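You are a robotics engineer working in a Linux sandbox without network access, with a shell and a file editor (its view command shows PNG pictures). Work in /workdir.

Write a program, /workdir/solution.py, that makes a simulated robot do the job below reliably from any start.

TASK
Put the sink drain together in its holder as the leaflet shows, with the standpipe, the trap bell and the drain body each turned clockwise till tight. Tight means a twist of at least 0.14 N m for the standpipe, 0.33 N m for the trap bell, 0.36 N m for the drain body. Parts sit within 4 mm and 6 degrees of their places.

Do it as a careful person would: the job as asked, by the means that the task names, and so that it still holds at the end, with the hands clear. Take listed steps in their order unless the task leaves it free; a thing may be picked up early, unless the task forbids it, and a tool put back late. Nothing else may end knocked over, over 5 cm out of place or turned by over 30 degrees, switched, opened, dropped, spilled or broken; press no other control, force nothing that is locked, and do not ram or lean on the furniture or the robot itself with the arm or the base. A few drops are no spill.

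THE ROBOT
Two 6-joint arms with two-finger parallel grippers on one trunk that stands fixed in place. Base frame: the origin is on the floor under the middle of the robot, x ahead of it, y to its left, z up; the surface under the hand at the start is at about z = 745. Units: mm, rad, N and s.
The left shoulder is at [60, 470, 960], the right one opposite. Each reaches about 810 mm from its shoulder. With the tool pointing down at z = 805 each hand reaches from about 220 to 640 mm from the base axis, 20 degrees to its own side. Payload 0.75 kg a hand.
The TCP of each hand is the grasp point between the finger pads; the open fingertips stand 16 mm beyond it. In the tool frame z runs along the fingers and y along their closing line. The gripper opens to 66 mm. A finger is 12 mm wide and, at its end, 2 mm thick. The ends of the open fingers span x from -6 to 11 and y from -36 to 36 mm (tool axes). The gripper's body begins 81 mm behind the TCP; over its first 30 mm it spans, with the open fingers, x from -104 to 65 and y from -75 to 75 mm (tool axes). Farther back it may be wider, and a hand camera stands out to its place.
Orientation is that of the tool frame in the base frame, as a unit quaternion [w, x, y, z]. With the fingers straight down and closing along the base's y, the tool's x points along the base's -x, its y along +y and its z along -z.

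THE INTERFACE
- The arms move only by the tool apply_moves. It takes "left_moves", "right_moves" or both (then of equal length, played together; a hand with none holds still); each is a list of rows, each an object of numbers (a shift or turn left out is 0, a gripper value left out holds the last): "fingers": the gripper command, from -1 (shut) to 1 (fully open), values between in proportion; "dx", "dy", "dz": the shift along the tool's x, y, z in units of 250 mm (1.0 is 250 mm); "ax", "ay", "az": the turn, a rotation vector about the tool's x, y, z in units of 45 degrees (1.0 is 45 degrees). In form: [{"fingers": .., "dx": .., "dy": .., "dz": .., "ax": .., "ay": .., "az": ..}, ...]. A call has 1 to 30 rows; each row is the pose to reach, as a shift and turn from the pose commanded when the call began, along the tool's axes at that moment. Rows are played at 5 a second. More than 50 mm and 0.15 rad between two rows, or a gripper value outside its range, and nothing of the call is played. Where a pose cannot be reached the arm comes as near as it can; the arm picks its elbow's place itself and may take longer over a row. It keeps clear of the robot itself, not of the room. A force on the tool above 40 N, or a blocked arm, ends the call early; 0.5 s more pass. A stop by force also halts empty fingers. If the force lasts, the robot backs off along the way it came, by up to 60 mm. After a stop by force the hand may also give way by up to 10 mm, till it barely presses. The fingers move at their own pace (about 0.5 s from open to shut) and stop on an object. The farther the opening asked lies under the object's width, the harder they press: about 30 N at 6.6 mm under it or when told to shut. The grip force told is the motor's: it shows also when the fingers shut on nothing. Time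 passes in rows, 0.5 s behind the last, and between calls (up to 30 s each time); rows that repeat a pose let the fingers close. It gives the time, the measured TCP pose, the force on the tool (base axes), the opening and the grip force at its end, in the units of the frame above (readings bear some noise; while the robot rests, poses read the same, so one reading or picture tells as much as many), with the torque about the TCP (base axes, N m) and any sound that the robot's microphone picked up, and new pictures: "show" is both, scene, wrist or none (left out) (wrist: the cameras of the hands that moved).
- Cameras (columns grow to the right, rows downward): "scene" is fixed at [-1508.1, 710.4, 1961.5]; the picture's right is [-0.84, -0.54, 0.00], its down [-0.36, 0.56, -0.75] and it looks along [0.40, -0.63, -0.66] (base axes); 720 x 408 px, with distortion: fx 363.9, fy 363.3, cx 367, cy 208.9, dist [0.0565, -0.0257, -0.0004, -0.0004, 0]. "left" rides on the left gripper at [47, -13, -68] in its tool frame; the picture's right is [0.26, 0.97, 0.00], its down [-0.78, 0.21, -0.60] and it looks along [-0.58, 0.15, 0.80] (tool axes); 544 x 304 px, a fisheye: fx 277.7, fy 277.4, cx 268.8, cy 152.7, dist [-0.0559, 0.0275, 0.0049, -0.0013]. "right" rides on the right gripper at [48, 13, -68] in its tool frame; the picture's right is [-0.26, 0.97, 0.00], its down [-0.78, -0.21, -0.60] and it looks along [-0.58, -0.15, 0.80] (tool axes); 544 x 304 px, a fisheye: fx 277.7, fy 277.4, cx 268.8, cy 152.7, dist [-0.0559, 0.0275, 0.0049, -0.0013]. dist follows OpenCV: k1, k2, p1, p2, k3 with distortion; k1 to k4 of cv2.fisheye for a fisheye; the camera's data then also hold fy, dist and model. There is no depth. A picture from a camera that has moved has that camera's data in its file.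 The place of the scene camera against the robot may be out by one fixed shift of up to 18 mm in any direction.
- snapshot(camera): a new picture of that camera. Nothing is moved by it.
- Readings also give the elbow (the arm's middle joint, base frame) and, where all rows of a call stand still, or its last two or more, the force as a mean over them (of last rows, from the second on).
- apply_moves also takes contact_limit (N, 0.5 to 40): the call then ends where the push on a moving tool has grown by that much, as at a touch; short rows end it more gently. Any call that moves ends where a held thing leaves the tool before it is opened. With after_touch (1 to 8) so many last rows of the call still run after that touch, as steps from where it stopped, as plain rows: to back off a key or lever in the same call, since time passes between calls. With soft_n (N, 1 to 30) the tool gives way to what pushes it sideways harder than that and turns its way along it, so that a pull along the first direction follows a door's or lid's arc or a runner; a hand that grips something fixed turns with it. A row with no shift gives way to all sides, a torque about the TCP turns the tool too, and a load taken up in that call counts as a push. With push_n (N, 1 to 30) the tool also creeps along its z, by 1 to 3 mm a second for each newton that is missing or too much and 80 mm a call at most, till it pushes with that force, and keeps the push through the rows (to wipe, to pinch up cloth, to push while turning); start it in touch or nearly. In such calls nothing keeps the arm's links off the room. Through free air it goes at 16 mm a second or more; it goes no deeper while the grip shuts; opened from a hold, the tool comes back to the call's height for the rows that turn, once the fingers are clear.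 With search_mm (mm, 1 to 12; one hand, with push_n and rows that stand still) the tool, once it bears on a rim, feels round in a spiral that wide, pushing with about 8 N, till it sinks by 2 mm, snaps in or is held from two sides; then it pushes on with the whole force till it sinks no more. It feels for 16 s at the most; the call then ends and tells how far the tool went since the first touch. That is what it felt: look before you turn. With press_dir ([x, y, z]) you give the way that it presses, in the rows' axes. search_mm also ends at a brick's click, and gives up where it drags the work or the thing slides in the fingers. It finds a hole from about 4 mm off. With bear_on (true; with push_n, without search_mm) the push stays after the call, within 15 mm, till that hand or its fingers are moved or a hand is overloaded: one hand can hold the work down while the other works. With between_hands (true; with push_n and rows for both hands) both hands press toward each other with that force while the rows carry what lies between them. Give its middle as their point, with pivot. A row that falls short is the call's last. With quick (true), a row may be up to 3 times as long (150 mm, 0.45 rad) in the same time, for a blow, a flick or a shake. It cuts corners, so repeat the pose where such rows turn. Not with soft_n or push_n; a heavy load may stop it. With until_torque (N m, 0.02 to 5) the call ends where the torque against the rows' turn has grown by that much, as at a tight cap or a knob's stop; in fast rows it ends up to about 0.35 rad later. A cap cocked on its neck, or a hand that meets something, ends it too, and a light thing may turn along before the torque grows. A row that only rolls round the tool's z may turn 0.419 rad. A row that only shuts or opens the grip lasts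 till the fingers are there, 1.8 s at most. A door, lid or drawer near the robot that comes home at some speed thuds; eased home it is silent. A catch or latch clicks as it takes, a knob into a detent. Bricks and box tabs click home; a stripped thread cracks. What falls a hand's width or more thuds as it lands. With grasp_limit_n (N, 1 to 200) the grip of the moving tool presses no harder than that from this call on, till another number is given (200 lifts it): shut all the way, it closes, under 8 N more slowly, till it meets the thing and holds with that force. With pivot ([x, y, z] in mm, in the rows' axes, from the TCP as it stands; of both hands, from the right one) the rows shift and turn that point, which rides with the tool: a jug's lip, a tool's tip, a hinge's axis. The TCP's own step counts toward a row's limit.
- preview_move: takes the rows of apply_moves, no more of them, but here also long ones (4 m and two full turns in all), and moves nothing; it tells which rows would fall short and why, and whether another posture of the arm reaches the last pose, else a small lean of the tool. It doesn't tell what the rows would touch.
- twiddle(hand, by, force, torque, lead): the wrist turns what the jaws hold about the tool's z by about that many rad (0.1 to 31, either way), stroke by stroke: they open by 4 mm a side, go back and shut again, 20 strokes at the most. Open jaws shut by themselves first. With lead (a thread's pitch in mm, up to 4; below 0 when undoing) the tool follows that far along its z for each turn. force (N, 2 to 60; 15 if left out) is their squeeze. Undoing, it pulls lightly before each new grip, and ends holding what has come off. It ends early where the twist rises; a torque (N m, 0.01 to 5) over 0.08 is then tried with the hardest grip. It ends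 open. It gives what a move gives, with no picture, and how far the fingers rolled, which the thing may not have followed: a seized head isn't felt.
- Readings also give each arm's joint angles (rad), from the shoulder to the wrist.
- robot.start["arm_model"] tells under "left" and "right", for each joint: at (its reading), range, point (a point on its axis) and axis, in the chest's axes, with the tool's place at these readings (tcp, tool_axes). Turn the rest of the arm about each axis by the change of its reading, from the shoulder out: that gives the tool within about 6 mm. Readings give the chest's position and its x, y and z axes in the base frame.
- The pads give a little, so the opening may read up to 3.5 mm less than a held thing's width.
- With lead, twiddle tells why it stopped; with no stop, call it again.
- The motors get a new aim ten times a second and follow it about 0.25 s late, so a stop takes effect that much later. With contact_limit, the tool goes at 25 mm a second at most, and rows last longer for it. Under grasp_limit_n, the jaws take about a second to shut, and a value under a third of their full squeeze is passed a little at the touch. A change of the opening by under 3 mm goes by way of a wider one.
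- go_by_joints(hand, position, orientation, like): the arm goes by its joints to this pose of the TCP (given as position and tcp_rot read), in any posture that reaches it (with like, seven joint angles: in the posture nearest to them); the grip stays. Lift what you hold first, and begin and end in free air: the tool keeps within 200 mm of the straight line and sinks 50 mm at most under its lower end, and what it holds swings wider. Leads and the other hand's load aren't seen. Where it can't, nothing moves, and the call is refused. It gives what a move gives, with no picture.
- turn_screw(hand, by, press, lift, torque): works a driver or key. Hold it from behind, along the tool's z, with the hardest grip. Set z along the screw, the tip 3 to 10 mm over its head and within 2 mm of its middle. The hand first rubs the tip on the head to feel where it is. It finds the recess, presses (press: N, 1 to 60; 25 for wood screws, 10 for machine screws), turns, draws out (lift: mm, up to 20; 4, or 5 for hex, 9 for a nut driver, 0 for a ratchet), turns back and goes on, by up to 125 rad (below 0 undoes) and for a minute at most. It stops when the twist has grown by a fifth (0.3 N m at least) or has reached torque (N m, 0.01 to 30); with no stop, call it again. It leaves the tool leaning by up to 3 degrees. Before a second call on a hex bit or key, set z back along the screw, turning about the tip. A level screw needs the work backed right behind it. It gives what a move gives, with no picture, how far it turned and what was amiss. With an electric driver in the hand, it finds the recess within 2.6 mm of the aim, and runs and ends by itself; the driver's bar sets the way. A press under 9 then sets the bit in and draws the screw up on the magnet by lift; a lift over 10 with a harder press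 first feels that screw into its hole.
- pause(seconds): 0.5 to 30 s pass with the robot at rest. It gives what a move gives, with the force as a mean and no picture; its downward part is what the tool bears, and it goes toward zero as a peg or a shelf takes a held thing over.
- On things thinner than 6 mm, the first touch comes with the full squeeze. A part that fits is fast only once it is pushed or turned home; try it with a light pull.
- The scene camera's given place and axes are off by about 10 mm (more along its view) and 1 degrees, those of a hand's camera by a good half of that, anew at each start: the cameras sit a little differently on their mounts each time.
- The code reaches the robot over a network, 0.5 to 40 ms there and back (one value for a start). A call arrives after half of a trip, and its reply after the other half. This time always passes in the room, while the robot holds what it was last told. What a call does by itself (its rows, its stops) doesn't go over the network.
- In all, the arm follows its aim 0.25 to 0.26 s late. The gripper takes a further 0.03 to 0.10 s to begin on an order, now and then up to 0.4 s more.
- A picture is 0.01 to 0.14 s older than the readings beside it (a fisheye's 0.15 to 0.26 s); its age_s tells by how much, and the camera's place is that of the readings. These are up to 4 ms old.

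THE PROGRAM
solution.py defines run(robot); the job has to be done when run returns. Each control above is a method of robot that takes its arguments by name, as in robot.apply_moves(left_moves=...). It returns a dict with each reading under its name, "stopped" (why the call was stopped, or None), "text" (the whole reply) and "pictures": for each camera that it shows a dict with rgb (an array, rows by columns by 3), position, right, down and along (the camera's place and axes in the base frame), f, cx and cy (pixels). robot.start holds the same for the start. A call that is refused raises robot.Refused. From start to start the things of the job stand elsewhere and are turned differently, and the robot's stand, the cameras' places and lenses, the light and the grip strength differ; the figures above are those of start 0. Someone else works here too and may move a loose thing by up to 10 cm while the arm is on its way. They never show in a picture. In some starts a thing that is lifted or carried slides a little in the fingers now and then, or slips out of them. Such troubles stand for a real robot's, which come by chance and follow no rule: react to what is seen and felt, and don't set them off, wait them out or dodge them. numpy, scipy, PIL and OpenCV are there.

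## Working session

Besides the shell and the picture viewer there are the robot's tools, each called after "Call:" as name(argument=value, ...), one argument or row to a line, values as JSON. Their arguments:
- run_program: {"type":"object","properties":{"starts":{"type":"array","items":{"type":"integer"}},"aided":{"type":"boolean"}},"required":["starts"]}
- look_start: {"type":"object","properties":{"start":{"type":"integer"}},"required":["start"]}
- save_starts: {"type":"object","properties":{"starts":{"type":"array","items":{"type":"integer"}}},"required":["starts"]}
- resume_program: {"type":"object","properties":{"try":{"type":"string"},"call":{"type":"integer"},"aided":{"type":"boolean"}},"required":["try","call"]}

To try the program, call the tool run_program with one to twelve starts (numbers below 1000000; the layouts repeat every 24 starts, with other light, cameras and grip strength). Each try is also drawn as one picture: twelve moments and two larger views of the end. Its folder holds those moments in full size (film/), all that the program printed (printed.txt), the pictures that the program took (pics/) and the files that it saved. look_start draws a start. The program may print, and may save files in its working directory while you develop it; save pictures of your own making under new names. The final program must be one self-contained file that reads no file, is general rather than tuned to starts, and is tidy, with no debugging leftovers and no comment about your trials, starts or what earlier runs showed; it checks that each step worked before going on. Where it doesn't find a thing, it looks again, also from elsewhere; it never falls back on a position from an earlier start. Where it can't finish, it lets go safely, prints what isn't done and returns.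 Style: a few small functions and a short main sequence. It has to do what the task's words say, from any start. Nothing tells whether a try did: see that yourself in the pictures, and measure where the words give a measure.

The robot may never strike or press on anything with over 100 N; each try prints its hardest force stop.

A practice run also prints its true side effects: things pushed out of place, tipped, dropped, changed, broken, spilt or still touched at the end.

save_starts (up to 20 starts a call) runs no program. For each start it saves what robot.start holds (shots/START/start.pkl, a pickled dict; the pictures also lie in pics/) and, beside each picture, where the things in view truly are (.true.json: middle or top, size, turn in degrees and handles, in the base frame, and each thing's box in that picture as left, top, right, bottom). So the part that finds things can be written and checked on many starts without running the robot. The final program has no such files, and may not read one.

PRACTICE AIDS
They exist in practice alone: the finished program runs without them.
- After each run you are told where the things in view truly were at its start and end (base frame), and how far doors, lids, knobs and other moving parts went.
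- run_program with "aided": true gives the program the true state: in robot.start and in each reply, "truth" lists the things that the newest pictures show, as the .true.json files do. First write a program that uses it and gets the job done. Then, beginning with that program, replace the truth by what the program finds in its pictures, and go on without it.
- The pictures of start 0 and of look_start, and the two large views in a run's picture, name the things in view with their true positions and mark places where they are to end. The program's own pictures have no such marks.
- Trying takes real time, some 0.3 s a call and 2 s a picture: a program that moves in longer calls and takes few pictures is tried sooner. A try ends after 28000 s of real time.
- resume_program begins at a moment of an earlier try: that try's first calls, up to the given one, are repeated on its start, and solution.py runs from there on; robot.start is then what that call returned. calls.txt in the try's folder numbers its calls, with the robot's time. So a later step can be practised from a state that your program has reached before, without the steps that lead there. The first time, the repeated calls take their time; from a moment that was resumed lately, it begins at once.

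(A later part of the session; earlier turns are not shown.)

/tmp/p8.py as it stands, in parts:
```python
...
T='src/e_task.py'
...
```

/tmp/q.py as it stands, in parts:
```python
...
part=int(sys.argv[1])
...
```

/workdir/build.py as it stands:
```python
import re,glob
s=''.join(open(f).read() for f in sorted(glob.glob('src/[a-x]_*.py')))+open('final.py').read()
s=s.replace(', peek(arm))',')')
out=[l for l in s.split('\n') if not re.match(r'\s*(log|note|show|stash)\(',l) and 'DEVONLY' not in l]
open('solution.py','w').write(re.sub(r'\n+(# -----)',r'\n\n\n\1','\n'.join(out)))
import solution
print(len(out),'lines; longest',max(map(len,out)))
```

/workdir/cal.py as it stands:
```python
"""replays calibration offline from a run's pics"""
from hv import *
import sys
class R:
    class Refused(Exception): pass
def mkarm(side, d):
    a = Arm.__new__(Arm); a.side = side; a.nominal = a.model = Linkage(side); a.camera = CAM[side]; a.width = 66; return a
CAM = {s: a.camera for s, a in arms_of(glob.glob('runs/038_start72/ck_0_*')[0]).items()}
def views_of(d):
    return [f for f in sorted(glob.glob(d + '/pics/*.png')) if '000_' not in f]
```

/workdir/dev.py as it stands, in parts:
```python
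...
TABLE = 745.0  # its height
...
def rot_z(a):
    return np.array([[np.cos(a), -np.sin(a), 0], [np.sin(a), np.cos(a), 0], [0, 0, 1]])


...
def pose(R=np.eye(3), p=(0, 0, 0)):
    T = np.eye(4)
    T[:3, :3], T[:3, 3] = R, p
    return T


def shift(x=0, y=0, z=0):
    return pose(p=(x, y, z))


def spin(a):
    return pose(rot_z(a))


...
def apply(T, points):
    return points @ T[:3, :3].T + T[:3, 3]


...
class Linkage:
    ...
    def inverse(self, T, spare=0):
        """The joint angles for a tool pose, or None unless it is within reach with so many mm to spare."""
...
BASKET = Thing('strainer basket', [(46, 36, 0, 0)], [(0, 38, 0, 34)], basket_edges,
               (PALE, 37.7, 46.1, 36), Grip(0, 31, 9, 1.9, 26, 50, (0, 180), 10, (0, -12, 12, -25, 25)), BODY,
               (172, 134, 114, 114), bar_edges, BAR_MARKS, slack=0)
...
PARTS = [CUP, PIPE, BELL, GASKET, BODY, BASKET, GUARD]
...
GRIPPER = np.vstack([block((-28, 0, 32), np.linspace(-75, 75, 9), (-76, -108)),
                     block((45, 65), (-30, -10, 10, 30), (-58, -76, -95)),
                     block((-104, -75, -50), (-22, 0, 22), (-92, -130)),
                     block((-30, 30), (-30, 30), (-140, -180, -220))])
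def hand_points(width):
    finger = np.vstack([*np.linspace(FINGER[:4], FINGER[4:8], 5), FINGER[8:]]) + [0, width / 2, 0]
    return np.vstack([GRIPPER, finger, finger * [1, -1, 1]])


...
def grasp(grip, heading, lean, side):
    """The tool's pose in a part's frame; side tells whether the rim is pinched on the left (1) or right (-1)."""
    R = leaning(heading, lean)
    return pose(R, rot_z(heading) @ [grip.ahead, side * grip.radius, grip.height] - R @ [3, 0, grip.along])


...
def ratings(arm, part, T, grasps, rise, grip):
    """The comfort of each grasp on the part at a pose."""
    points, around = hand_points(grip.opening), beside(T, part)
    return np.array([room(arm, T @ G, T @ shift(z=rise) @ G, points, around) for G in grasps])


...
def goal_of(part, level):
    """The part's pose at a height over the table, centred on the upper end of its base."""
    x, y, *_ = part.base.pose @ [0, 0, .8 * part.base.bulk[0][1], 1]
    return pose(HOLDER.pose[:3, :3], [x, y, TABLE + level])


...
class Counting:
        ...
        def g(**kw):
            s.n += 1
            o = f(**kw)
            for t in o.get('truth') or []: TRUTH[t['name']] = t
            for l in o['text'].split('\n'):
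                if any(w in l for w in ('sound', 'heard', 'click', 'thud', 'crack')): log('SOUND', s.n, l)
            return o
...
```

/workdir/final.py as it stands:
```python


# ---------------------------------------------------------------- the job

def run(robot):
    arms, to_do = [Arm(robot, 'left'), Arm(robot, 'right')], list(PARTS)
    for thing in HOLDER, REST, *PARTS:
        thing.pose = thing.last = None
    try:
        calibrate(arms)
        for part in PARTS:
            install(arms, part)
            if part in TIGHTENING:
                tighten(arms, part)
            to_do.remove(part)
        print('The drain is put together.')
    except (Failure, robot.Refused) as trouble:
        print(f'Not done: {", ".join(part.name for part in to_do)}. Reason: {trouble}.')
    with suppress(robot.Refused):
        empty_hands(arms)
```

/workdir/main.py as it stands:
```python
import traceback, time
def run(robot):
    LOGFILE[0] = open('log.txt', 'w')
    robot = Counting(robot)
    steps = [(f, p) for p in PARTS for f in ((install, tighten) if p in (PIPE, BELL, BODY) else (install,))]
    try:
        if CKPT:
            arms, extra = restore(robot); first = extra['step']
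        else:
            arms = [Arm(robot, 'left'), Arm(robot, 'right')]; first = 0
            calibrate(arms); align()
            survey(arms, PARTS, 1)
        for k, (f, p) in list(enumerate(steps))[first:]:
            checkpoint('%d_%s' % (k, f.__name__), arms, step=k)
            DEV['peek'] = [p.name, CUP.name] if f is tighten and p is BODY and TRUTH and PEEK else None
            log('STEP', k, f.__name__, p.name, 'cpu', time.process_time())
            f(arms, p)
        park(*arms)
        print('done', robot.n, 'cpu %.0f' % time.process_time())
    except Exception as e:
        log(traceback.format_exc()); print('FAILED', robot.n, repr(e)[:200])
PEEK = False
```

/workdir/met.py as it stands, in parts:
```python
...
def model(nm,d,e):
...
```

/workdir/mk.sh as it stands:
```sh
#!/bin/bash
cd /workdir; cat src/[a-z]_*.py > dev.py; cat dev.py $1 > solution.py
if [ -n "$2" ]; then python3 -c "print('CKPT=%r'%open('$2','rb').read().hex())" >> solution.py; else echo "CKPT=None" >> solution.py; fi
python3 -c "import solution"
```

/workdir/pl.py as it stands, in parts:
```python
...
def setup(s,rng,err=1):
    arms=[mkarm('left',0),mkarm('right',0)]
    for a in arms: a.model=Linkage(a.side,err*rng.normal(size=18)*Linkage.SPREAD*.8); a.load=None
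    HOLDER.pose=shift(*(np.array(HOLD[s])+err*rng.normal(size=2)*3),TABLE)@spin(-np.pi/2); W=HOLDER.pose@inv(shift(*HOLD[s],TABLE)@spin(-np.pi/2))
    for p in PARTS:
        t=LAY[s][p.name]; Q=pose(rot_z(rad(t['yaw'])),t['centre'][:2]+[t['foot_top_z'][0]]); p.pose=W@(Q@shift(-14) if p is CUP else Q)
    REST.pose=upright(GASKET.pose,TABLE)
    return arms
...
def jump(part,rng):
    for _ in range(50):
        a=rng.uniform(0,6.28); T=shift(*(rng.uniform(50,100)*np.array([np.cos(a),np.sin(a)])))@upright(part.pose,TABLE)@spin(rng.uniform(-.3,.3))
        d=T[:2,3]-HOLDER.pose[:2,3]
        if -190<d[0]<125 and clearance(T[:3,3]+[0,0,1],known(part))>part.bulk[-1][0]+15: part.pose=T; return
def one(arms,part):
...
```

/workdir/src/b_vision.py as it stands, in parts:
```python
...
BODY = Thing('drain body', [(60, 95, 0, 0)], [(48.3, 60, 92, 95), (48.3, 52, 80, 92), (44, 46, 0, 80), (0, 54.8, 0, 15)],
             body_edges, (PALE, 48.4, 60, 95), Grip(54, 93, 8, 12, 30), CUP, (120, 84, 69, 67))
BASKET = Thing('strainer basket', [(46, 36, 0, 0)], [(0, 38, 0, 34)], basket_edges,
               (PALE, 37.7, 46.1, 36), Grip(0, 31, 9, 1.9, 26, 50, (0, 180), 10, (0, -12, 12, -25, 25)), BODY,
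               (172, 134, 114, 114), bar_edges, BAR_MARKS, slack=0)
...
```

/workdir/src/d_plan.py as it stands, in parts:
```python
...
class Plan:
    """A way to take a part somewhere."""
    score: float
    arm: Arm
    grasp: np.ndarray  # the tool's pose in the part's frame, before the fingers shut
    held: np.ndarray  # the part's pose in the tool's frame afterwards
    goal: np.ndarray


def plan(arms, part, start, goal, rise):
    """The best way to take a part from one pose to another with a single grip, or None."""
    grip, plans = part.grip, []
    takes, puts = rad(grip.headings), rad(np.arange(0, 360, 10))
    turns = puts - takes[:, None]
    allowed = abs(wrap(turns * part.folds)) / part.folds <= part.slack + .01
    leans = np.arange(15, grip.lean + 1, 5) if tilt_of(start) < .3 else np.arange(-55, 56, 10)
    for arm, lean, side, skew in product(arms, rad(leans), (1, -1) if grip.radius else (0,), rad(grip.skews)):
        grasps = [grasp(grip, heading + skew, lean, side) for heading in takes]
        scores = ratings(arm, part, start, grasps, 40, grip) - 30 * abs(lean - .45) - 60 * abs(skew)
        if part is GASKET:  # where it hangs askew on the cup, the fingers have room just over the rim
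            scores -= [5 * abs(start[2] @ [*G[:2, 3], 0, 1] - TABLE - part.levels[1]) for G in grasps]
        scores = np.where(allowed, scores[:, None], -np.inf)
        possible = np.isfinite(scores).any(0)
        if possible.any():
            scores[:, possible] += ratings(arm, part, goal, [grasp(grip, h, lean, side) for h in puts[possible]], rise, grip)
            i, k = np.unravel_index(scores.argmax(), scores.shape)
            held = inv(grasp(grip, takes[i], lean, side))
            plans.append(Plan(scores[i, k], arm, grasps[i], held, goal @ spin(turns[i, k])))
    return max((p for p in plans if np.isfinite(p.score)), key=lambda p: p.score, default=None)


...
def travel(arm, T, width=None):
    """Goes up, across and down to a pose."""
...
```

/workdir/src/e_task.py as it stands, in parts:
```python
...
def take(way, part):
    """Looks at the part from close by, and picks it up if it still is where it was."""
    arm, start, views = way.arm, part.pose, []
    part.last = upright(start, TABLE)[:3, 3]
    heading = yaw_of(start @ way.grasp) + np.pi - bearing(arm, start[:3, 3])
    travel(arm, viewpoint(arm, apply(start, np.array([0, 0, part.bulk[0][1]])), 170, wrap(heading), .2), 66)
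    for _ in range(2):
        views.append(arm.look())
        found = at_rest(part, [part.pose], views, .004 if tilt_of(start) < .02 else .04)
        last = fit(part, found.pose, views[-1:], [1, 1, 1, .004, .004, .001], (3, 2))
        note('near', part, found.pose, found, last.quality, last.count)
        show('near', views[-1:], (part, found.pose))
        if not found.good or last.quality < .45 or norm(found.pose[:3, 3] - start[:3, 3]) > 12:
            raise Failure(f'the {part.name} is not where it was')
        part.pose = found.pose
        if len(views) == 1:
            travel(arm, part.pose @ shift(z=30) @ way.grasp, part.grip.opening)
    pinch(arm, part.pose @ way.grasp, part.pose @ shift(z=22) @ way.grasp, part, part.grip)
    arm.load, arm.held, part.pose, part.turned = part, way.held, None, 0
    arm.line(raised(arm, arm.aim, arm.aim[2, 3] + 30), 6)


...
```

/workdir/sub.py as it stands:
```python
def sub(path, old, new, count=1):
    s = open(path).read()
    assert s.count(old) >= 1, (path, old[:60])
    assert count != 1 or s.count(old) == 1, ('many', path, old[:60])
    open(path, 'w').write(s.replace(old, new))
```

```bash
cd /workdir; ./mk.sh main.py; cat > t37.py <<'E'
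from pl import *
rng=np.random.default_rng(0); arms=setup(13,rng,0)
for p in PARTS[:5]: p.pose=goal_of(p,p.levels[3])
BASKET.pose=pose(rot_z(rad(-91)),[702,-262,745])
arm=arms[1]; g=BASKET.grip
pts=hand_points(g.opening)
for lean in (35,40,45,50,55,60):
  for skew in (-50,-40,-25,0):
    for h in (180,):
        G=grasp(g,rad(h+skew),rad(lean),0); T=BASKET.pose@G; A=shift(z=40)@T
        wr=lambda T: norm(T[:3,3]-200*T[:3,2]-arm.model.shoulder)
        q=arm.model.inverse(T,0)
        P=apply(T,pts)
        print(lean,skew,h,'wrist %.0f %.0f'%(wr(T),wr(A)),None if q is None else q.round(2),'floor %.0f'%(P[:len(GRIPPER),2].min()-TABLE),'fing %.0f'%(P[len(GRIPPER):,2].min()-TABLE),ratings(arm,BASKET,BASKET.pose,[G],40,g))
E
python3 t37.py
```

```text
35 -50 180 wrist 576 577 [ 0.25  1.08  0.83  0.38  0.7  -0.66] floor 50 fing 21 [35.55]
35 -40 180 wrist 586 586 [ 0.22  1.14  0.72  0.48  0.84 -0.88] floor 50 fing 21 [31.08]
35 -25 180 wrist 605 606 None floor 50 fing 21 [-inf]
35 0 180 wrist 648 649 None floor 50 fing 21 [-inf]
40 -50 180 wrist 563 563 [ 0.24  1.04  0.95  0.54  0.57 -0.82] floor 42 fing 21 [35.54]
40 -40 180 wrist 574 574 [ 0.2   1.09  0.85  0.63  0.72 -1.03] floor 42 fing 21 [34.85]
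40 -25 180 wrist 597 597 None floor 42 fing 21 [-inf]
40 0 180 wrist 646 646 None floor 42 fing 21 [-inf]
45 -50 180 wrist 551 550 [ 0.22  1.01  1.05  0.77  0.46 -1.05] floor 35 fing 21 [35.54]
45 -40 180 wrist 564 563 [ 0.19  1.06  0.94  0.82  0.64 -1.22] floor 35 fing 21 [34.85]
45 -25 180 wrist 590 589 None floor 35 fing 21 [-inf]
45 0 180 wrist 645 644 None floor 35 fing 21 [-inf]
50 -50 180 wrist 541 539 [ 0.21  1.    1.13  1.08  0.4  -1.36] floor 27 fing 22 [35.54]
50 -40 180 wrist 555 553 [ 0.17  1.05  1.02  1.05  0.59 -1.44] floor 27 fing 22 [34.85]
50 -25 180 wrist 584 582 [ 0.13  1.19  0.74  0.95  0.9  -1.49] floor 27 fing 22 [-inf]
50 0 180 wrist 644 642 None floor 27 fing 22 [-inf]
55 -50 180 wrist 533 530 [ 0.21  1.    1.19  1.45  0.39 -1.73] floor 19 fing 22 [29.18]
55 -40 180 wrist 548 545 [ 0.16  1.05  1.08  1.29  0.58 -1.68] floor 19 fing 22 [28.49]
55 -25 180 wrist 579 576 [ 0.11  1.19  0.79  1.1   0.89 -1.63] floor 19 fing 22 [-inf]
55 0 180 wrist 644 641 None floor 19 fing 22 [-inf]
60 -50 180 wrist 526 522 [ 0.2   1.01  1.24  1.78  0.42 -2.06] floor 11 fing 22 [-inf]
60 -40 180 wrist 542 538 [ 0.15  1.06  1.12  1.51  0.6  -1.9 ] floor 11 fing 22 [20.65]
60 -25 180 wrist 576 572 [ 0.1   1.19  0.83  1.24  0.89 -1.76] floor 11 fing 22 [-inf]
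60 0 180 wrist 645 641 None floor 11 fing 22 [-inf]
```

```bash
cd /workdir; python3 - <<'E'
from sub import sub
sub('src/b_vision.py',"(0, 180), 10, (0, -12, 12, -25, 25)), BODY,","(0, 180), 10, range(-39, 40, 13)), BODY,")
sub('src/d_plan.py',"""    goal: np.ndarray

""","""    goal: np.ndarray
    opening: float  # with which the fingers come down

""")
sub('src/d_plan.py',"plans.append(Plan(scores[i, k], arm, grasps[i], held, goal @ spin(turns[i, k])))",
"opening = max(grip.opening, 55 * np.tan(abs(skew)))\n            plans.append(Plan(scores[i, k], arm, grasps[i], held, goal @ spin(turns[i, k]), opening))")
sub('src/e_task.py',"travel(arm, part.pose @ shift(z=30) @ way.grasp, part.grip.opening)","travel(arm, part.pose @ shift(z=30) @ way.grasp, way.opening)")
sub('src/d_plan.py',"- 60 * abs(skew)","- 160 * skew ** 2")
E
./mk.sh main.py; sed -i 's/-190<d\[0\]<125/-190<d[0]<165/' pl.py; nproc; (timeout 500 python3 pl.py 0 1 "range(0,24)" > v/pl0.txt 2>&1 &) ; timeout 500 python3 pl.py 1 4 "(1,3,5,13,15,23)"; cat v/pl0.txt
```

```text
2
1 0 (540, -60) l40 r25 l45 r25 r25 r40s0 r25 2s
3 0 (540, -10) l30 l35 l35 r25 r30 r50s0 r35 1s
5 0 (540, 90) l25 l25 l25 l25 r55 R(504,-60)l40s0 l25 3s
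13 0 (540, 90) l25 l25 l25 l25 r55 R(368,-171)l45s0 l25 29s
15 0 (540, -10) l30 r35 l35 r25 r30 r50s39 r35 2s
23 0 (540, 40) l25 l25 l25 r35 r40 R(384,112)l45s0 l25 46s
bad 0
0 0 (440, -10) l25 r25 l25 r25 r25 r25s0 r25 2s
1 0 (540, -60) l40 r25 l45 r25 r25 r40s0 r30 1s
2 0 (490, 40) l25 l25 l25 r25 r30 r50s0 l25 1s
3 0 (540, -10) l30 l35 l35 r25 r30 r50s0 r35 1s
4 0 (440, -10) l25 l25 l25 r25 r25 r25s0 l25 1s
5 0 (540, 90) l25 l25 l25 l25 r55 R(504,-60)l40s0 l25 3s
6 0 (440, -110) l35 r25 r25 r25 r25 r25s0 r25 1s
7 0 (490, -10) l25 l25 l25 l25 r25 r35s0 r25 1s
8 0 (490, -60) l30 l35 l35 r25 r25 r25s0 r25 1s
9 0 (490, 40) l25 l25 l25 r25 r30 r50s0 l25 1s
10 0 (490, -10) l25 l25 l25 r25 r25 r35s0 r25 1s
11 0 (490, 40) l25 l25 l25 r25 r35 r50s0 l25 1s
12 0 (490, 90) l25 l30 l25 l25 r40 R(438,-72)l30s0 l25 2s
13 0 (540, 90) l25 l25 l25 l25 r50 R(383,-21)l30s0 l25 26s
14 0 (490, -10) l25 l25 l25 r25 r25 r35s0 r30 1s
15 0 (540, -10) l30 l35 l35 r25 r30 r50s13 r35 1s
16 0 (490, 90) l25 l25 l25 l25 l45 R(438,-79)l35s0 l25 3s
17 0 (440, -60) l25 l25 l25 r25 r25 r25s0 r25 2s
18 0 (440, -110) l35 l35 r25 r25 r25 r25s0 r35 2s
19 0 (490, 40) l25 l25 l25 l25 r35 r50s0 l25 1s
20 0 (440, 40) l25 l25 l25 r25 r25 r35s0 l25 2s
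21 0 (490, -10) l25 l25 l25 r25 r25 r35s0 l30 1s
22 0 (440, -110) l35 r25 r25 r25 r25 r25s0 r30 1s
23 0 (540, 40) l25 l25 l25 r35 r40 R(384,112)l45s0 l25 52s
bad 0
```

```bash
cd /workdir; ./mk.sh main.py runs/044_start37/ck_8_install_459.pkl
```

```text
(no output)
```

Call:
resume_program(
  try="044_start37",
  call=459,
  aided=true,
)

```text
start 37: the program ran to its end; ended at 1723 s after 166 calls; force stops 0; side effects: none; picture: runs/045_start37/film.png
truly, at the start (base frame, mm): trap cup middle [624.0, 274.0, 778.0], turned -86.0 degrees; gasket middle [460.0, -76.0, 759.0], turned -127.0 degrees; strainer basket middle [609.0, -263.0, 763.0], turned -91.0 degrees; splash guard middle [394.0, 94.0, 758.0], turned 6.0 degrees; standpipe middle [370.0, 251.0, 767.0], turned 150.0 degrees; trap bell middle [430.0, 345.0, 774.0], turned -116.0 degrees; drain body middle [637.0, -67.0, 792.0], turned -69.0 degrees; gasket rest middle [460.0, -76.0, 751.0], turned -127.0 degrees; valve plate middle [461.0, -415.0, 750.0], turned -90.0 degrees
truly, at the end (base frame, mm): trap cup middle [541.0, 76.0, 790.0], turned -92.0 degrees; gasket middle [540.0, 90.0, 809.0], turned -78.0 degrees; splash guard middle [541.0, 90.0, 908.0], turned 16.0 degrees; drain body middle [541.0, 90.0, 859.0], turned 93.0 degrees; valve plate middle [461.0, -415.0, 750.0], turned -90.0 degrees; wide ring plate middle [449.0, -565.0, 750.0], turned 90.0 degrees; dark post middle [625.0, -455.0, 824.0], turned -90.0 degrees; dark post middle [625.0, -515.0, 824.0], turned -90.0 degrees; drip valve middle [385.0, -720.0, 777.0], turned -90.0 degrees; dark post middle [625.0, -575.0, 824.0], turned -90.0 degrees; valve holder middle [385.0, -720.0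, 763.0], turned -90.0 degrees; pale post middle [685.0, -455.0, 827.0], turned -90.0 degrees; pale post middle [685.0, -515.0, 827.0], turned -90.0 degrees; post holder middle [655.0, -515.0, 762.0], turned -90.0 degrees; pale post middle [685.0, -575.0, 827.0], turned -90.0 degrees
Trying again: the strainer basket is not where it was.
done 625 cpu 62
```

```bash
cd /workdir; grep -E "basket|shut|TROUBLE" runs/045_start37/log.txt | cut -c1-200; python3 build.py; cp solution.py final_v2.py; rm -rf src_v2; cp -r src src_v2; grep -nE "log\(|note\(|stash|show\(|DEV|peek|pickle|truth" solution.py
```

```text
STEP 8 install strainer basket cpu 1.04
PLAN strainer basket right False 64.40 [386.88 -21.54 745.  ] [155.    31.74   0.  ]
  near strainer basket [  66.77 -353.82   -0.43] tilt 0.01 (0.99 108) 0.98 108 ERR [-0.6 -0.5 -0.4] yaw 0.0 truetilt 0 #462
  near strainer basket [  66.78 -353.97   -0.26] tilt 0.09 (0.70 160) 0.14 53 ERR [-93.6  -1.2  -0.3] yaw -0.7 truetilt 0 #466
TROUBLE the strainer basket is not where it was 466
  search strainer basket 0.95 0.89 540 [ 701.45 -265.46  745.  ] 0.00
  survey strainer basket [ 159.57 -353.92   -0.  ] tilt 0.00  ERR [-0.8 -1.2 -0. ] yaw 0.3 truetilt 0 #490
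PLAN strainer basket right False -11.48 [386.88 -21.54 745.  ] [140.   -59.26 -39.  ]
  near strainer basket [ 160.32 -354.16   -0.51] tilt 0.01 (1.00 108) 1.00 108 ERR [-0.1 -1.4 -0.5] yaw 1.0 truetilt 0 #492
  near strainer basket [ 160.33 -353.9    -0.85] tilt 0.02 (0.93 181) 0.95 74 ERR [-0.1 -1.2 -0.8] yaw 1.0 truetilt 0 #496
  shut 2.10 33.00 [-1.01  0.11 -0.07 -0.05 -0.17  0.31] -0.05
  held strainer basket [-155.48 -106.84   39.41] tilt 0.23 (0.84 97) 2.10 [ 0.05 -0.   -0.69  0.03  0.47  0.05] ERR [ 0.  -0.5  0.4] yaw 0.4 truetilt 0 #510
  held strainer basket [-154.71 -109.84    8.54] tilt 0.35 (0.90 99) 2.10 [ 0.16  0.    0.17  0.01 -0.26  0.01] ERR [-0.2 -0.5  0.5] yaw 0.1 truetilt 0 #514
PLAN strainer basket left True 52.29 [542.95  88.51 859.  ] [ 145. -120.  -13.]
  near strainer basket [-153.3  -107.05    0.07] tilt 0.03 (0.98 107) 0.98 107 ERR [0.2 0.3 0.1] yaw 0.0 truetilt 0 #524
  near strainer basket [-153.38 -107.14    0.06] tilt 0.05 (0.98 180) 1.00 73 ERR [0.1 0.2 0.1] yaw 0.0 truetilt 0 #528
  shut 2.20 32.70 [-0.59 -1.1  -0.29  0.17 -0.06 -0.13] 0.03
  held strainer basket [ -0.11   0.81 160.38] tilt 0.92 (0.85 112) 2.20 [-0.41  0.04 -0.12 -0.12  0.32 -0.05] ERR [-0.1  0.8  0.4] yaw -0.4 truetilt 1 #539
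  held strainer basket [ -0.46   0.37 135.73] tilt 0.40 (0.84 114) 2.20 [-0.14 -0.02 -0.07 -0.05  0.25  0.  ] ERR [-0.5  0.4 -0.3] yaw -0.0 truetilt 0 #543
  inspect strainer basket [ -0.03  -0.38 113.17] tilt 0.30 (0.93 164) ERR [-0.  -0.4 -0.8] yaw 0.8 truetilt 0 #556
  seated? strainer basket [-1.12 -0.52 -0.83] 0.30 False
  shut 18.10 33.10 [-0.23 -0.39 -0.69  0.14 -0.09  0.07] -0.07
  shut 18.20 33.10 [ 1.03  0.3   0.61 -0.05  0.25  0.08] -0.02
1335 lines; longest 129
524:        high, low = (np.log(sample(self.image, self.project(apply(T, pairs))) + 8) @ tint).T
610:        slope = np.array(np.gradient(cv2.GaussianBlur(sample(np.log(view.image + 12) @ tint, pixels), (0, 0), .6)))
673:            a, b = (np.median(np.log(sample(view.image, view.project(points)) + 12) @ tint) for points in (on, around))
```

Call:
run_program(
  starts=[144,145,146,147,148,149,150,151,152,153,154,155],
  aided=false,
)

```text
start 144: the program ran to its end; ended at 1309 s after 490 calls; force stops 0; side effects: none; picture: runs/046_start144/film.png
truly, at the start (base frame, mm): trap cup middle [439.0, 241.0, 778.0], turned -63.0 degrees; gasket middle [332.0, -247.0, 759.0], turned -71.0 degrees; strainer basket middle [485.0, -254.0, 763.0], turned -119.0 degrees; splash guard middle [289.0, -50.0, 758.0], turned 99.0 degrees; standpipe middle [438.0, -141.0, 767.0], turned 175.0 degrees; trap bell middle [295.0, 65.0, 774.0], turned -94.0 degrees; drain body middle [647.0, -310.0, 792.0], turned -16.0 degrees; gasket rest middle [332.0, -247.0, 751.0], turned -71.0 degrees; leaflet middle [716.0, 66.0, 878.0], turned -85.0 degrees
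truly, at the end (base frame, mm): trap cup middle [441.0, -24.0, 790.0], turned -91.0 degrees; gasket middle [440.0, -11.0, 809.0], turned -28.0 degrees; splash guard middle [441.0, -11.0, 908.0], turned 109.0 degrees; drain body middle [441.0, -10.0, 859.0], turned -165.0 degrees; valve plate middle [361.0, -515.0, 750.0], turned -90.0 degrees; dark post middle [525.0, -555.0, 824.0], turned -90.0 degrees; gasket rest middle [331.0, -245.0, 751.0], turned -70.0 degrees; dark post middle [525.0, -615.0, 824.0], turned -90.0 degrees; pale post middle [585.0, -555.0, 827.0], turned -90.0 degrees; wide ring plate middle [349.0, -665.0, 750.0], turned 90.0 degrees; pale post middle [585.0, -615.0, 827.0], turned -90.0 degrees; dark post middle [525.0, -675.0, 824.0], turned -90.0 degrees; post holder middle [555.0, -615.0, 762.0], turned -90.0 degrees; pale post middle [585.0, -675.0, 827.0], turned -90.0 degrees
The drain is put together.

start 145: the program ran to its end; ended at 1688 s after 632 calls; force stops 0; side effects: none; picture: runs/046_start145/film.png
truly, at the start (base frame, mm): trap cup middle [590.0, 181.0, 778.0], turned -82.0 degrees; gasket middle [394.0, -253.0, 759.0], turned -80.0 degrees; strainer basket middle [643.0, -405.0, 763.0], turned -104.0 degrees; splash guard middle [409.0, 118.0, 758.0], turned -13.0 degrees; standpipe middle [399.0, -100.0, 767.0], turned 61.0 degrees; trap bell middle [397.0, 243.0, 774.0], turned 7.0 degrees; drain body middle [605.0, -235.0, 792.0], turned 113.0 degrees; gasket rest middle [394.0, -253.0, 751.0], turned -80.0 degrees; valve plate middle [461.0, -565.0, 750.0], turned -90.0 degrees; dark post middle [625.0, -605.0, 824.0], turned -90.0 degrees; pale post middle [685.0, -605.0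, 827.0], turned -90.0 degrees; dark post middle [625.0, -665.0, 824.0], turned -90.0 degrees; wide ring plate middle [449.0, -715.0, 750.0], turned 90.0 degrees
truly, at the end (base frame, mm): trap cup middle [541.0, -74.0, 790.0], turned -90.0 degrees; gasket middle [540.0, -61.0, 809.0], turned -50.0 degrees; splash guard middle [542.0, -60.0, 908.0], turned -22.0 degrees; drain body middle [541.0, -60.0, 859.0], turned -57.0 degrees; gasket rest middle [393.0, -251.0, 751.0], turned -80.0 degrees; valve plate middle [461.0, -565.0, 750.0], turned -90.0 degrees; dark post middle [625.0, -605.0, 824.0], turned -90.0 degrees; wide ring plate middle [449.0, -715.0, 750.0], turned 90.0 degrees
Trying again: the splash guard does not go in.
The drain is put together.

start 146: the program ran to its end; ended at 1307 s after 487 calls; force stops 0; side effects: none; picture: runs/046_start146/film.png
truly, at the start (base frame, mm): trap cup middle [519.0, 272.0, 778.0], turned -66.0 degrees; gasket middle [409.0, -159.0, 759.0], turned -99.0 degrees; strainer basket middle [417.0, -316.0, 763.0], turned -74.0 degrees; splash guard middle [326.0, 3.0, 758.0], turned 63.0 degrees; standpipe middle [400.0, 369.0, 767.0], turned -64.0 degrees; trap bell middle [369.0, 171.0, 774.0], turned -59.0 degrees; drain body middle [572.0, -94.0, 792.0], turned 98.0 degrees; gasket rest middle [409.0, -159.0, 751.0], turned -99.0 degrees
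truly, at the end (base frame, mm): trap cup middle [491.0, 26.0, 790.0], turned -92.0 degrees; gasket middle [490.0, 39.0, 809.0], turned -101.0 degrees; strainer basket middle [492.0, 41.0, 877.0], turned -91.0 degrees; splash guard middle [491.0, 39.0, 908.0], turned 82.0 degrees; drain body middle [491.0, 40.0, 859.0], turned -96.0 degrees; valve plate middle [411.0, -465.0, 750.0], turned -90.0 degrees; dark post middle [575.0, -505.0, 824.0], turned -90.0 degrees; wide ring plate middle [399.0, -615.0, 750.0], turned 90.0 degrees; dark post middle [575.0, -565.0, 824.0], turned -90.0 degrees; pale post middle [635.0, -505.0, 827.0], turned -90.0 degrees; dark post middle [575.0, -625.0, 824.0], turned -90.0 degrees; gasket rest middle [408.0, -160.0, 751.0], turned -99.0 degrees; pale post middle [635.0, -565.0, 827.0], turned -90.0 degrees; post holder middle [605.0, -565.0, 762.0], turned -90.0 degrees; pale post middle [635.0, -625.0, 827.0], turned -90.0 degrees; drip valve middle [335.0, -770.0, 777.0], turned -90.0 degrees
The drain is put together.

start 147: the program ran to its end; ended at 1549 s after 559 calls; force stops 0; side effects: none; picture: runs/046_start147/film.png
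truly, at the start (base frame, mm): trap cup middle [570.0, 255.0, 778.0], turned -75.0 degrees; gasket middle [394.0, -208.0, 759.0], turned -94.0 degrees; strainer basket middle [604.0, -333.0, 763.0], turned -101.0 degrees; splash guard middle [388.0, -22.0, 758.0], turned 79.0 degrees; standpipe middle [483.0, 121.0, 767.0], turned 162.0 degrees; trap bell middle [419.0, 284.0, 774.0], turned -28.0 degrees; drain body middle [613.0, -187.0, 792.0], turned 104.0 degrees; drip valve middle [385.0, -820.0, 777.0], turned -90.0 degrees; valve holder middle [385.0, -820.0, 763.0], turned -90.0 degrees; wide ring plate middle [449.0, -665.0, 750.0], turned 90.0 degrees; tower base middle [545.0, -850.0, 762.0], turned -90.0 degrees; valve plate middle [461.0, -515.0, 750.0], turned -90.0 degrees; dark post middle [625.0, -675.0, 824.0], turned -90.0 degrees; dark post middle [625.0, -615.0, 824.0], turned -90.0 degrees; dark post middle [625.0, -555.0, 824.0], turned -90.0 degrees; pale post middle [685.0, -675.0, 827.0], turned -90.0 degrees
truly, at the end (base frame, mm): trap cup middle [540.0, -24.0, 790.0], turned -90.0 degrees; gasket middle [541.0, -10.0, 809.0], turned -70.0 degrees; splash guard middle [541.0, -11.0, 908.0], turned 80.0 degrees; drain body middle [540.0, -10.0, 859.0], turned -48.0 degrees; valve plate middle [461.0, -515.0, 750.0], turned -90.0 degrees; gasket rest middle [394.0, -211.0, 751.0], turned -94.0 degrees; dark post middle [625.0, -555.0, 824.0], turned -90.0 degrees; wide ring plate middle [449.0, -665.0, 750.0], turned 90.0 degrees; dark post middle [625.0, -615.0, 824.0], turned -90.0 degrees; pale post middle [685.0, -555.0, 827.0], turned -90.0 degrees
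Trying again: the drain body has slipped out of the fingers.
The drain is put together.

start 148: the program ran to its end; ended at 1278 s after 481 calls; force stops 0; side effects: none; picture: runs/046_start148/film.png
truly, at the start (base frame, mm): trap cup middle [518.0, 217.0, 778.0], turned -104.0 degrees; gasket middle [323.0, -247.0, 759.0], turned -105.0 degrees; strainer basket middle [513.0, -331.0, 763.0], turned -71.0 degrees; splash guard middle [301.0, 54.0, 758.0], turned -63.0 degrees; standpipe middle [401.0, 127.0, 767.0], turned -179.0 degrees; trap bell middle [302.0, 177.0, 774.0], turned -146.0 degrees; drain body middle [545.0, -182.0, 792.0], turned -78.0 degrees; gasket rest middle [323.0, -247.0, 751.0], turned -105.0 degrees
truly, at the end (base frame, mm): trap cup middle [441.0, -24.0, 790.0], turned -91.0 degrees; gasket middle [441.0, -11.0, 809.0], turned -117.0 degrees; strainer basket middle [442.0, -9.0, 877.0], turned 89.0 degrees; splash guard middle [441.0, -11.0, 908.0], turned -54.0 degrees; drain body middle [441.0, -10.0, 859.0], turned 112.0 degrees; valve plate middle [361.0, -515.0, 750.0], turned -90.0 degrees; dark post middle [525.0, -555.0, 824.0], turned -90.0 degrees; gasket rest middle [323.0, -248.0, 751.0], turned -105.0 degrees; dark post middle [525.0, -615.0, 824.0], turned -90.0 degrees; pale post middle [585.0, -555.0, 827.0], turned -90.0 degrees; wide ring plate middle [349.0, -665.0, 750.0], turned 90.0 degrees; pale post middle [585.0, -615.0, 827.0], turned -90.0 degrees; dark post middle [525.0, -675.0, 824.0], turned -90.0 degrees; post holder middle [555.0, -615.0, 762.0], turned -90.0 degrees; pale post middle [585.0, -675.0, 827.0], turned -90.0 degrees
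The drain is put together.

start 149: the program ran to its end; ended at 1495 s after 552 calls; force stops 0; side effects: none; picture: runs/046_start149/film.png
truly, at the start (base frame, mm): trap cup middle [553.0, 282.0, 778.0], turned -85.0 degrees; gasket middle [415.0, -81.0, 759.0], turned -78.0 degrees; strainer basket middle [537.0, -231.0, 763.0], turned -108.0 degrees; splash guard middle [413.0, 346.0, 758.0], turned -98.0 degrees; standpipe middle [553.0, 400.0, 767.0], turned 152.0 degrees; trap bell middle [394.0, 125.0, 774.0], turned -78.0 degrees; drain body middle [590.0, -73.0, 792.0], turned -149.0 degrees; gasket rest middle [415.0, -81.0, 751.0], turned -78.0 degrees; valve plate middle [461.0, -415.0, 750.0], turned -90.0 degrees
truly, at the end (base frame, mm): trap cup middle [541.0, 76.0, 790.0], turned -92.0 degrees; gasket middle [540.0, 90.0, 809.0], turned -57.0 degrees; splash guard middle [541.0, 91.0, 908.0], turned -147.0 degrees; drain body middle [541.0, 90.0, 859.0], turned 42.0 degrees; valve plate middle [461.0, -415.0, 750.0], turned -90.0 degrees; wide ring plate middle [449.0, -565.0, 750.0], turned 90.0 degrees; dark post middle [625.0, -455.0, 824.0], turned -90.0 degrees; dark post middle [625.0, -515.0, 824.0], turned -90.0 degrees; drip valve middle [385.0, -720.0, 777.0], turned -90.0 degrees; valve holder middle [385.0, -720.0, 763.0], turned -90.0 degrees; dark post middle [625.0, -575.0, 824.0], turned -90.0 degrees; pale post middle [685.0, -455.0, 827.0], turned -90.0 degrees; pale post middle [685.0, -515.0, 827.0], turned -90.0 degrees
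The drain is put together.

start 150: the program ran to its end; ended at 1303 s after 492 calls; force stops 0; side effects: none; picture: runs/046_start150/film.png
truly, at the start (base frame, mm): trap cup middle [528.0, 133.0, 778.0], turned -100.0 degrees; gasket middle [333.0, -300.0, 759.0], turned -94.0 degrees; strainer basket middle [334.0, -437.0, 763.0], turned -85.0 degrees; splash guard middle [304.0, -167.0, 758.0], turned -85.0 degrees; standpipe middle [333.0, 10.0, 767.0], turned -173.0 degrees; trap bell middle [559.0, -28.0, 774.0], turned -136.0 degrees; drain body middle [545.0, -252.0, 792.0], turned 69.0 degrees; gasket rest middle [333.0, -300.0, 751.0], turned -94.0 degrees; valve plate middle [361.0, -615.0, 750.0], turned -90.0 degrees; leaflet middle [745.0, -38.0, 878.0], turned -87.0 degrees
truly, at the end (base frame, mm): trap cup middle [440.0, -124.0, 790.0], turned -92.0 degrees; gasket middle [441.0, -111.0, 809.0], turned -30.0 degrees; splash guard middle [442.0, -109.0, 908.0], turned -126.0 degrees; drain body middle [441.0, -110.0, 859.0], turned -98.0 degrees; gasket rest middle [332.0, -302.0, 751.0], turned -94.0 degrees; valve plate middle [361.0, -615.0, 750.0], turned -90.0 degrees; dark post middle [525.0, -655.0, 824.0], turned -90.0 degrees; pale post middle [585.0, -655.0, 827.0], turned -90.0 degrees; dark post middle [525.0, -715.0, 824.0], turned -90.0 degrees; wide ring plate middle [349.0, -765.0, 750.0], turned 90.0 degrees; pale post middle [585.0, -715.0, 827.0], turned -90.0 degrees
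The drain is put together.

start 151: the program ran to its end; ended at 1443 s after 547 calls; force stops 0; side effects: none; picture: runs/046_start151/film.png
truly, at the start (base frame, mm): trap cup middle [471.0, 160.0, 778.0], turned -89.0 degrees; gasket middle [343.0, -131.0, 759.0], turned -92.0 degrees; strainer basket middle [374.0, -350.0, 763.0], turned -68.0 degrees; splash guard middle [328.0, 33.0, 758.0], turned 101.0 degrees; standpipe middle [337.0, 169.0, 767.0], turned -111.0 degrees; trap bell middle [514.0, 294.0, 774.0], turned 80.0 degrees; drain body middle [551.0, -152.0, 792.0], turned -113.0 degrees; gasket rest middle [343.0, -131.0, 751.0], turned -92.0 degrees
truly, at the end (base frame, mm): trap cup middle [491.0, -24.0, 790.0], turned -92.0 degrees; gasket middle [491.0, -10.0, 809.0], turned -68.0 degrees; splash guard middle [491.0, -11.0, 908.0], turned 112.0 degrees; drain body middle [491.0, -10.0, 859.0], turned 77.0 degrees; valve plate middle [411.0, -515.0, 750.0], turned -90.0 degrees; dark post middle [575.0, -555.0, 824.0], turned -90.0 degrees; wide ring plate middle [399.0, -665.0, 750.0], turned 90.0 degrees; dark post middle [575.0, -615.0, 824.0], turned -90.0 degrees; pale post middle [635.0, -555.0, 827.0], turned -90.0 degrees; gasket rest middle [340.0, -129.0, 751.0], turned -92.0 degrees; dark post middle [575.0, -675.0, 824.0], turned -90.0 degrees; pale post middle [635.0, -615.0, 827.0], turned -90.0 degrees; post holder middle [605.0, -615.0, 762.0], turned -90.0 degrees
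The drain is put together.

start 152: the program ran to its end; ended at 1371 s after 511 calls; force stops 0; side effects: none; picture: runs/046_start152/film.png
truly, at the start (base frame, mm): trap cup middle [475.0, 140.0, 778.0], turned -91.0 degrees; gasket middle [376.0, -189.0, 759.0], turned -122.0 degrees; strainer basket middle [487.0, -404.0, 763.0], turned -60.0 degrees; splash guard middle [346.0, -9.0, 758.0], turned -93.0 degrees; standpipe middle [312.0, 214.0, 767.0], turned -110.0 degrees; trap bell middle [597.0, 60.0, 774.0], turned -45.0 degrees; drain body middle [560.0, -213.0, 792.0], turned -76.0 degrees; gasket rest middle [376.0, -189.0, 751.0], turned -122.0 degrees
truly, at the end (base frame, mm): trap cup middle [490.0, -74.0, 790.0], turned -91.0 degrees; gasket middle [490.0, -58.0, 809.0], turned -97.0 degrees; splash guard middle [491.0, -59.0, 908.0], turned -103.0 degrees; drain body middle [490.0, -60.0, 859.0], turned 112.0 degrees; valve plate middle [411.0, -565.0, 750.0], turned -90.0 degrees; gasket rest middle [375.0, -188.0, 751.0], turned -122.0 degrees; dark post middle [575.0, -605.0, 824.0], turned -90.0 degrees; wide ring plate middle [399.0, -715.0, 750.0], turned 90.0 degrees; pale post middle [635.0, -605.0, 827.0], turned -90.0 degrees
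The drain is put together.

start 153: the program ran to its end; ended at 1328 s after 500 calls; force stops 0; side effects: none; picture: runs/046_start153/film.png
truly, at the start (base frame, mm): trap cup middle [563.0, 269.0, 778.0], turned -89.0 degrees; gasket middle [389.0, -171.0, 759.0], turned -96.0 degrees; strainer basket middle [552.0, -258.0, 763.0], turned -72.0 degrees; splash guard middle [342.0, 94.0, 758.0], turned 84.0 degrees; standpipe middle [442.0, 240.0, 767.0], turned 24.0 degrees; trap bell middle [333.0, 296.0, 774.0], turned -36.0 degrees; drain body middle [581.0, -87.0, 792.0], turned 86.0 degrees; gasket rest middle [389.0, -171.0, 751.0], turned -96.0 degrees
truly, at the end (base frame, mm): trap cup middle [491.0, 26.0, 790.0], turned -91.0 degrees; gasket middle [491.0, 41.0, 809.0], turned -93.0 degrees; strainer basket middle [491.0, 41.0, 877.0], turned -89.0 degrees; splash guard middle [491.0, 39.0, 908.0], turned 83.0 degrees; drain body middle [491.0, 40.0, 859.0], turned -94.0 degrees; valve plate middle [411.0, -465.0, 750.0], turned -90.0 degrees; dark post middle [575.0, -505.0, 824.0], turned -90.0 degrees; wide ring plate middle [399.0, -615.0, 750.0], turned 90.0 degrees; dark post middle [575.0, -565.0, 824.0], turned -90.0 degrees; gasket rest middle [388.0, -171.0, 751.0], turned -96.0 degrees; pale post middle [635.0, -505.0, 827.0], turned -90.0 degrees; dark post middle [575.0, -625.0, 824.0], turned -90.0 degrees; pale post middle [635.0, -565.0, 827.0], turned -90.0 degrees; post holder middle [605.0, -565.0, 762.0], turned -90.0 degrees; drip valve middle [335.0, -770.0, 777.0], turned -90.0 degrees; pale post middle [635.0, -625.0, 827.0], turned -90.0 degrees
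The drain is put together.

start 154: the program ran to its end; ended at 1415 s after 525 calls; force stops 0; side effects: none; picture: runs/046_start154/film.png
truly, at the start (base frame, mm): trap cup middle [571.0, 239.0, 778.0], turned -91.0 degrees; gasket middle [393.0, -220.0, 759.0], turned -90.0 degrees; strainer basket middle [416.0, -357.0, 763.0], turned -96.0 degrees; splash guard middle [335.0, 35.0, 758.0], turned 167.0 degrees; standpipe middle [345.0, -120.0, 767.0], turned -144.0 degrees; trap bell middle [401.0, 250.0, 774.0], turned -3.0 degrees; drain body middle [540.0, -177.0, 792.0], turned 21.0 degrees; gasket rest middle [393.0, -220.0, 751.0], turned -90.0 degrees; valve plate middle [411.0, -515.0, 750.0], turned -90.0 degrees; dark post middle [575.0, -555.0, 824.0], turned -90.0 degrees; leaflet middle [776.0, 99.0, 878.0], turned -99.0 degrees
truly, at the end (base frame, mm): trap cup middle [491.0, -24.0, 790.0], turned -90.0 degrees; gasket middle [491.0, -10.0, 809.0], turned -109.0 degrees; strainer basket middle [490.0, -10.0, 877.0], turned -90.0 degrees; splash guard middle [492.0, -10.0, 908.0], turned 157.0 degrees; drain body middle [491.0, -10.0, 859.0], turned -150.0 degrees; valve plate middle [411.0, -515.0, 750.0], turned -90.0 degrees; gasket rest middle [394.0, -222.0, 751.0], turned -90.0 degrees; dark post middle [575.0, -555.0, 824.0], turned -90.0 degrees; wide ring plate middle [399.0, -665.0, 750.0], turned 90.0 degrees; dark post middle [575.0, -615.0, 824.0], turned -90.0 degrees; pale post middle [635.0, -555.0, 827.0], turned -90.0 degrees; dark post middle [575.0, -675.0, 824.0], turned -90.0 degrees; pale post middle [635.0, -615.0, 827.0], turned -90.0 degrees; post holder middle [605.0, -615.0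, 762.0], turned -90.0 degrees
Trying again: the standpipe is not where it was.
The drain is put together.

start 155: the program ran to its end; ended at 1459 s after 553 calls; force stops 0; side effects: none; picture: runs/046_start155/film.png
truly, at the start (base frame, mm): trap cup middle [531.0, 212.0, 778.0], turned -90.0 degrees; gasket middle [380.0, -147.0, 759.0], turned -89.0 degrees; strainer basket middle [457.0, -298.0, 763.0], turned -85.0 degrees; splash guard middle [343.0, 45.0, 758.0], turned -24.0 degrees; standpipe middle [355.0, 230.0, 767.0], turned 100.0 degrees; trap bell middle [386.0, 346.0, 774.0], turned 149.0 degrees; drain body middle [515.0, -153.0, 792.0], turned -180.0 degrees; gasket rest middle [380.0, -147.0, 751.0], turned -89.0 degrees; valve plate middle [411.0, -465.0, 750.0], turned -90.0 degrees
truly, at the end (base frame, mm): trap cup middle [490.0, 26.0, 790.0], turned -91.0 degrees; gasket middle [490.0, 40.0, 809.0], turned -93.0 degrees; strainer basket middle [491.0, 41.0, 877.0], turned -90.0 degrees; splash guard middle [492.0, 39.0, 908.0], turned -5.0 degrees; drain body middle [491.0, 40.0, 859.0], turned 27.0 degrees; valve plate middle [411.0, -465.0, 750.0], turned -90.0 degrees; dark post middle [575.0, -505.0, 824.0], turned -90.0 degrees; wide ring plate middle [399.0, -615.0, 750.0], turned 90.0 degrees; dark post middle [575.0, -565.0, 824.0], turned -90.0 degrees; pale post middle [635.0, -505.0, 827.0], turned -90.0 degrees; dark post middle [575.0, -625.0, 824.0], turned -90.0 degrees; gasket rest middle [378.0, -148.0, 751.0], turned -89.0 degrees; pale post middle [635.0, -565.0, 827.0], turned -90.0 degrees; post holder middle [605.0, -565.0, 762.0], turned -90.0 degrees; drip valve middle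 [335.0, -770.0, 777.0], turned -90.0 degrees; pale post middle [635.0, -625.0, 827.0], turned -90.0 degrees
Trying again: the standpipe is not where it was.
The drain is put together.
```

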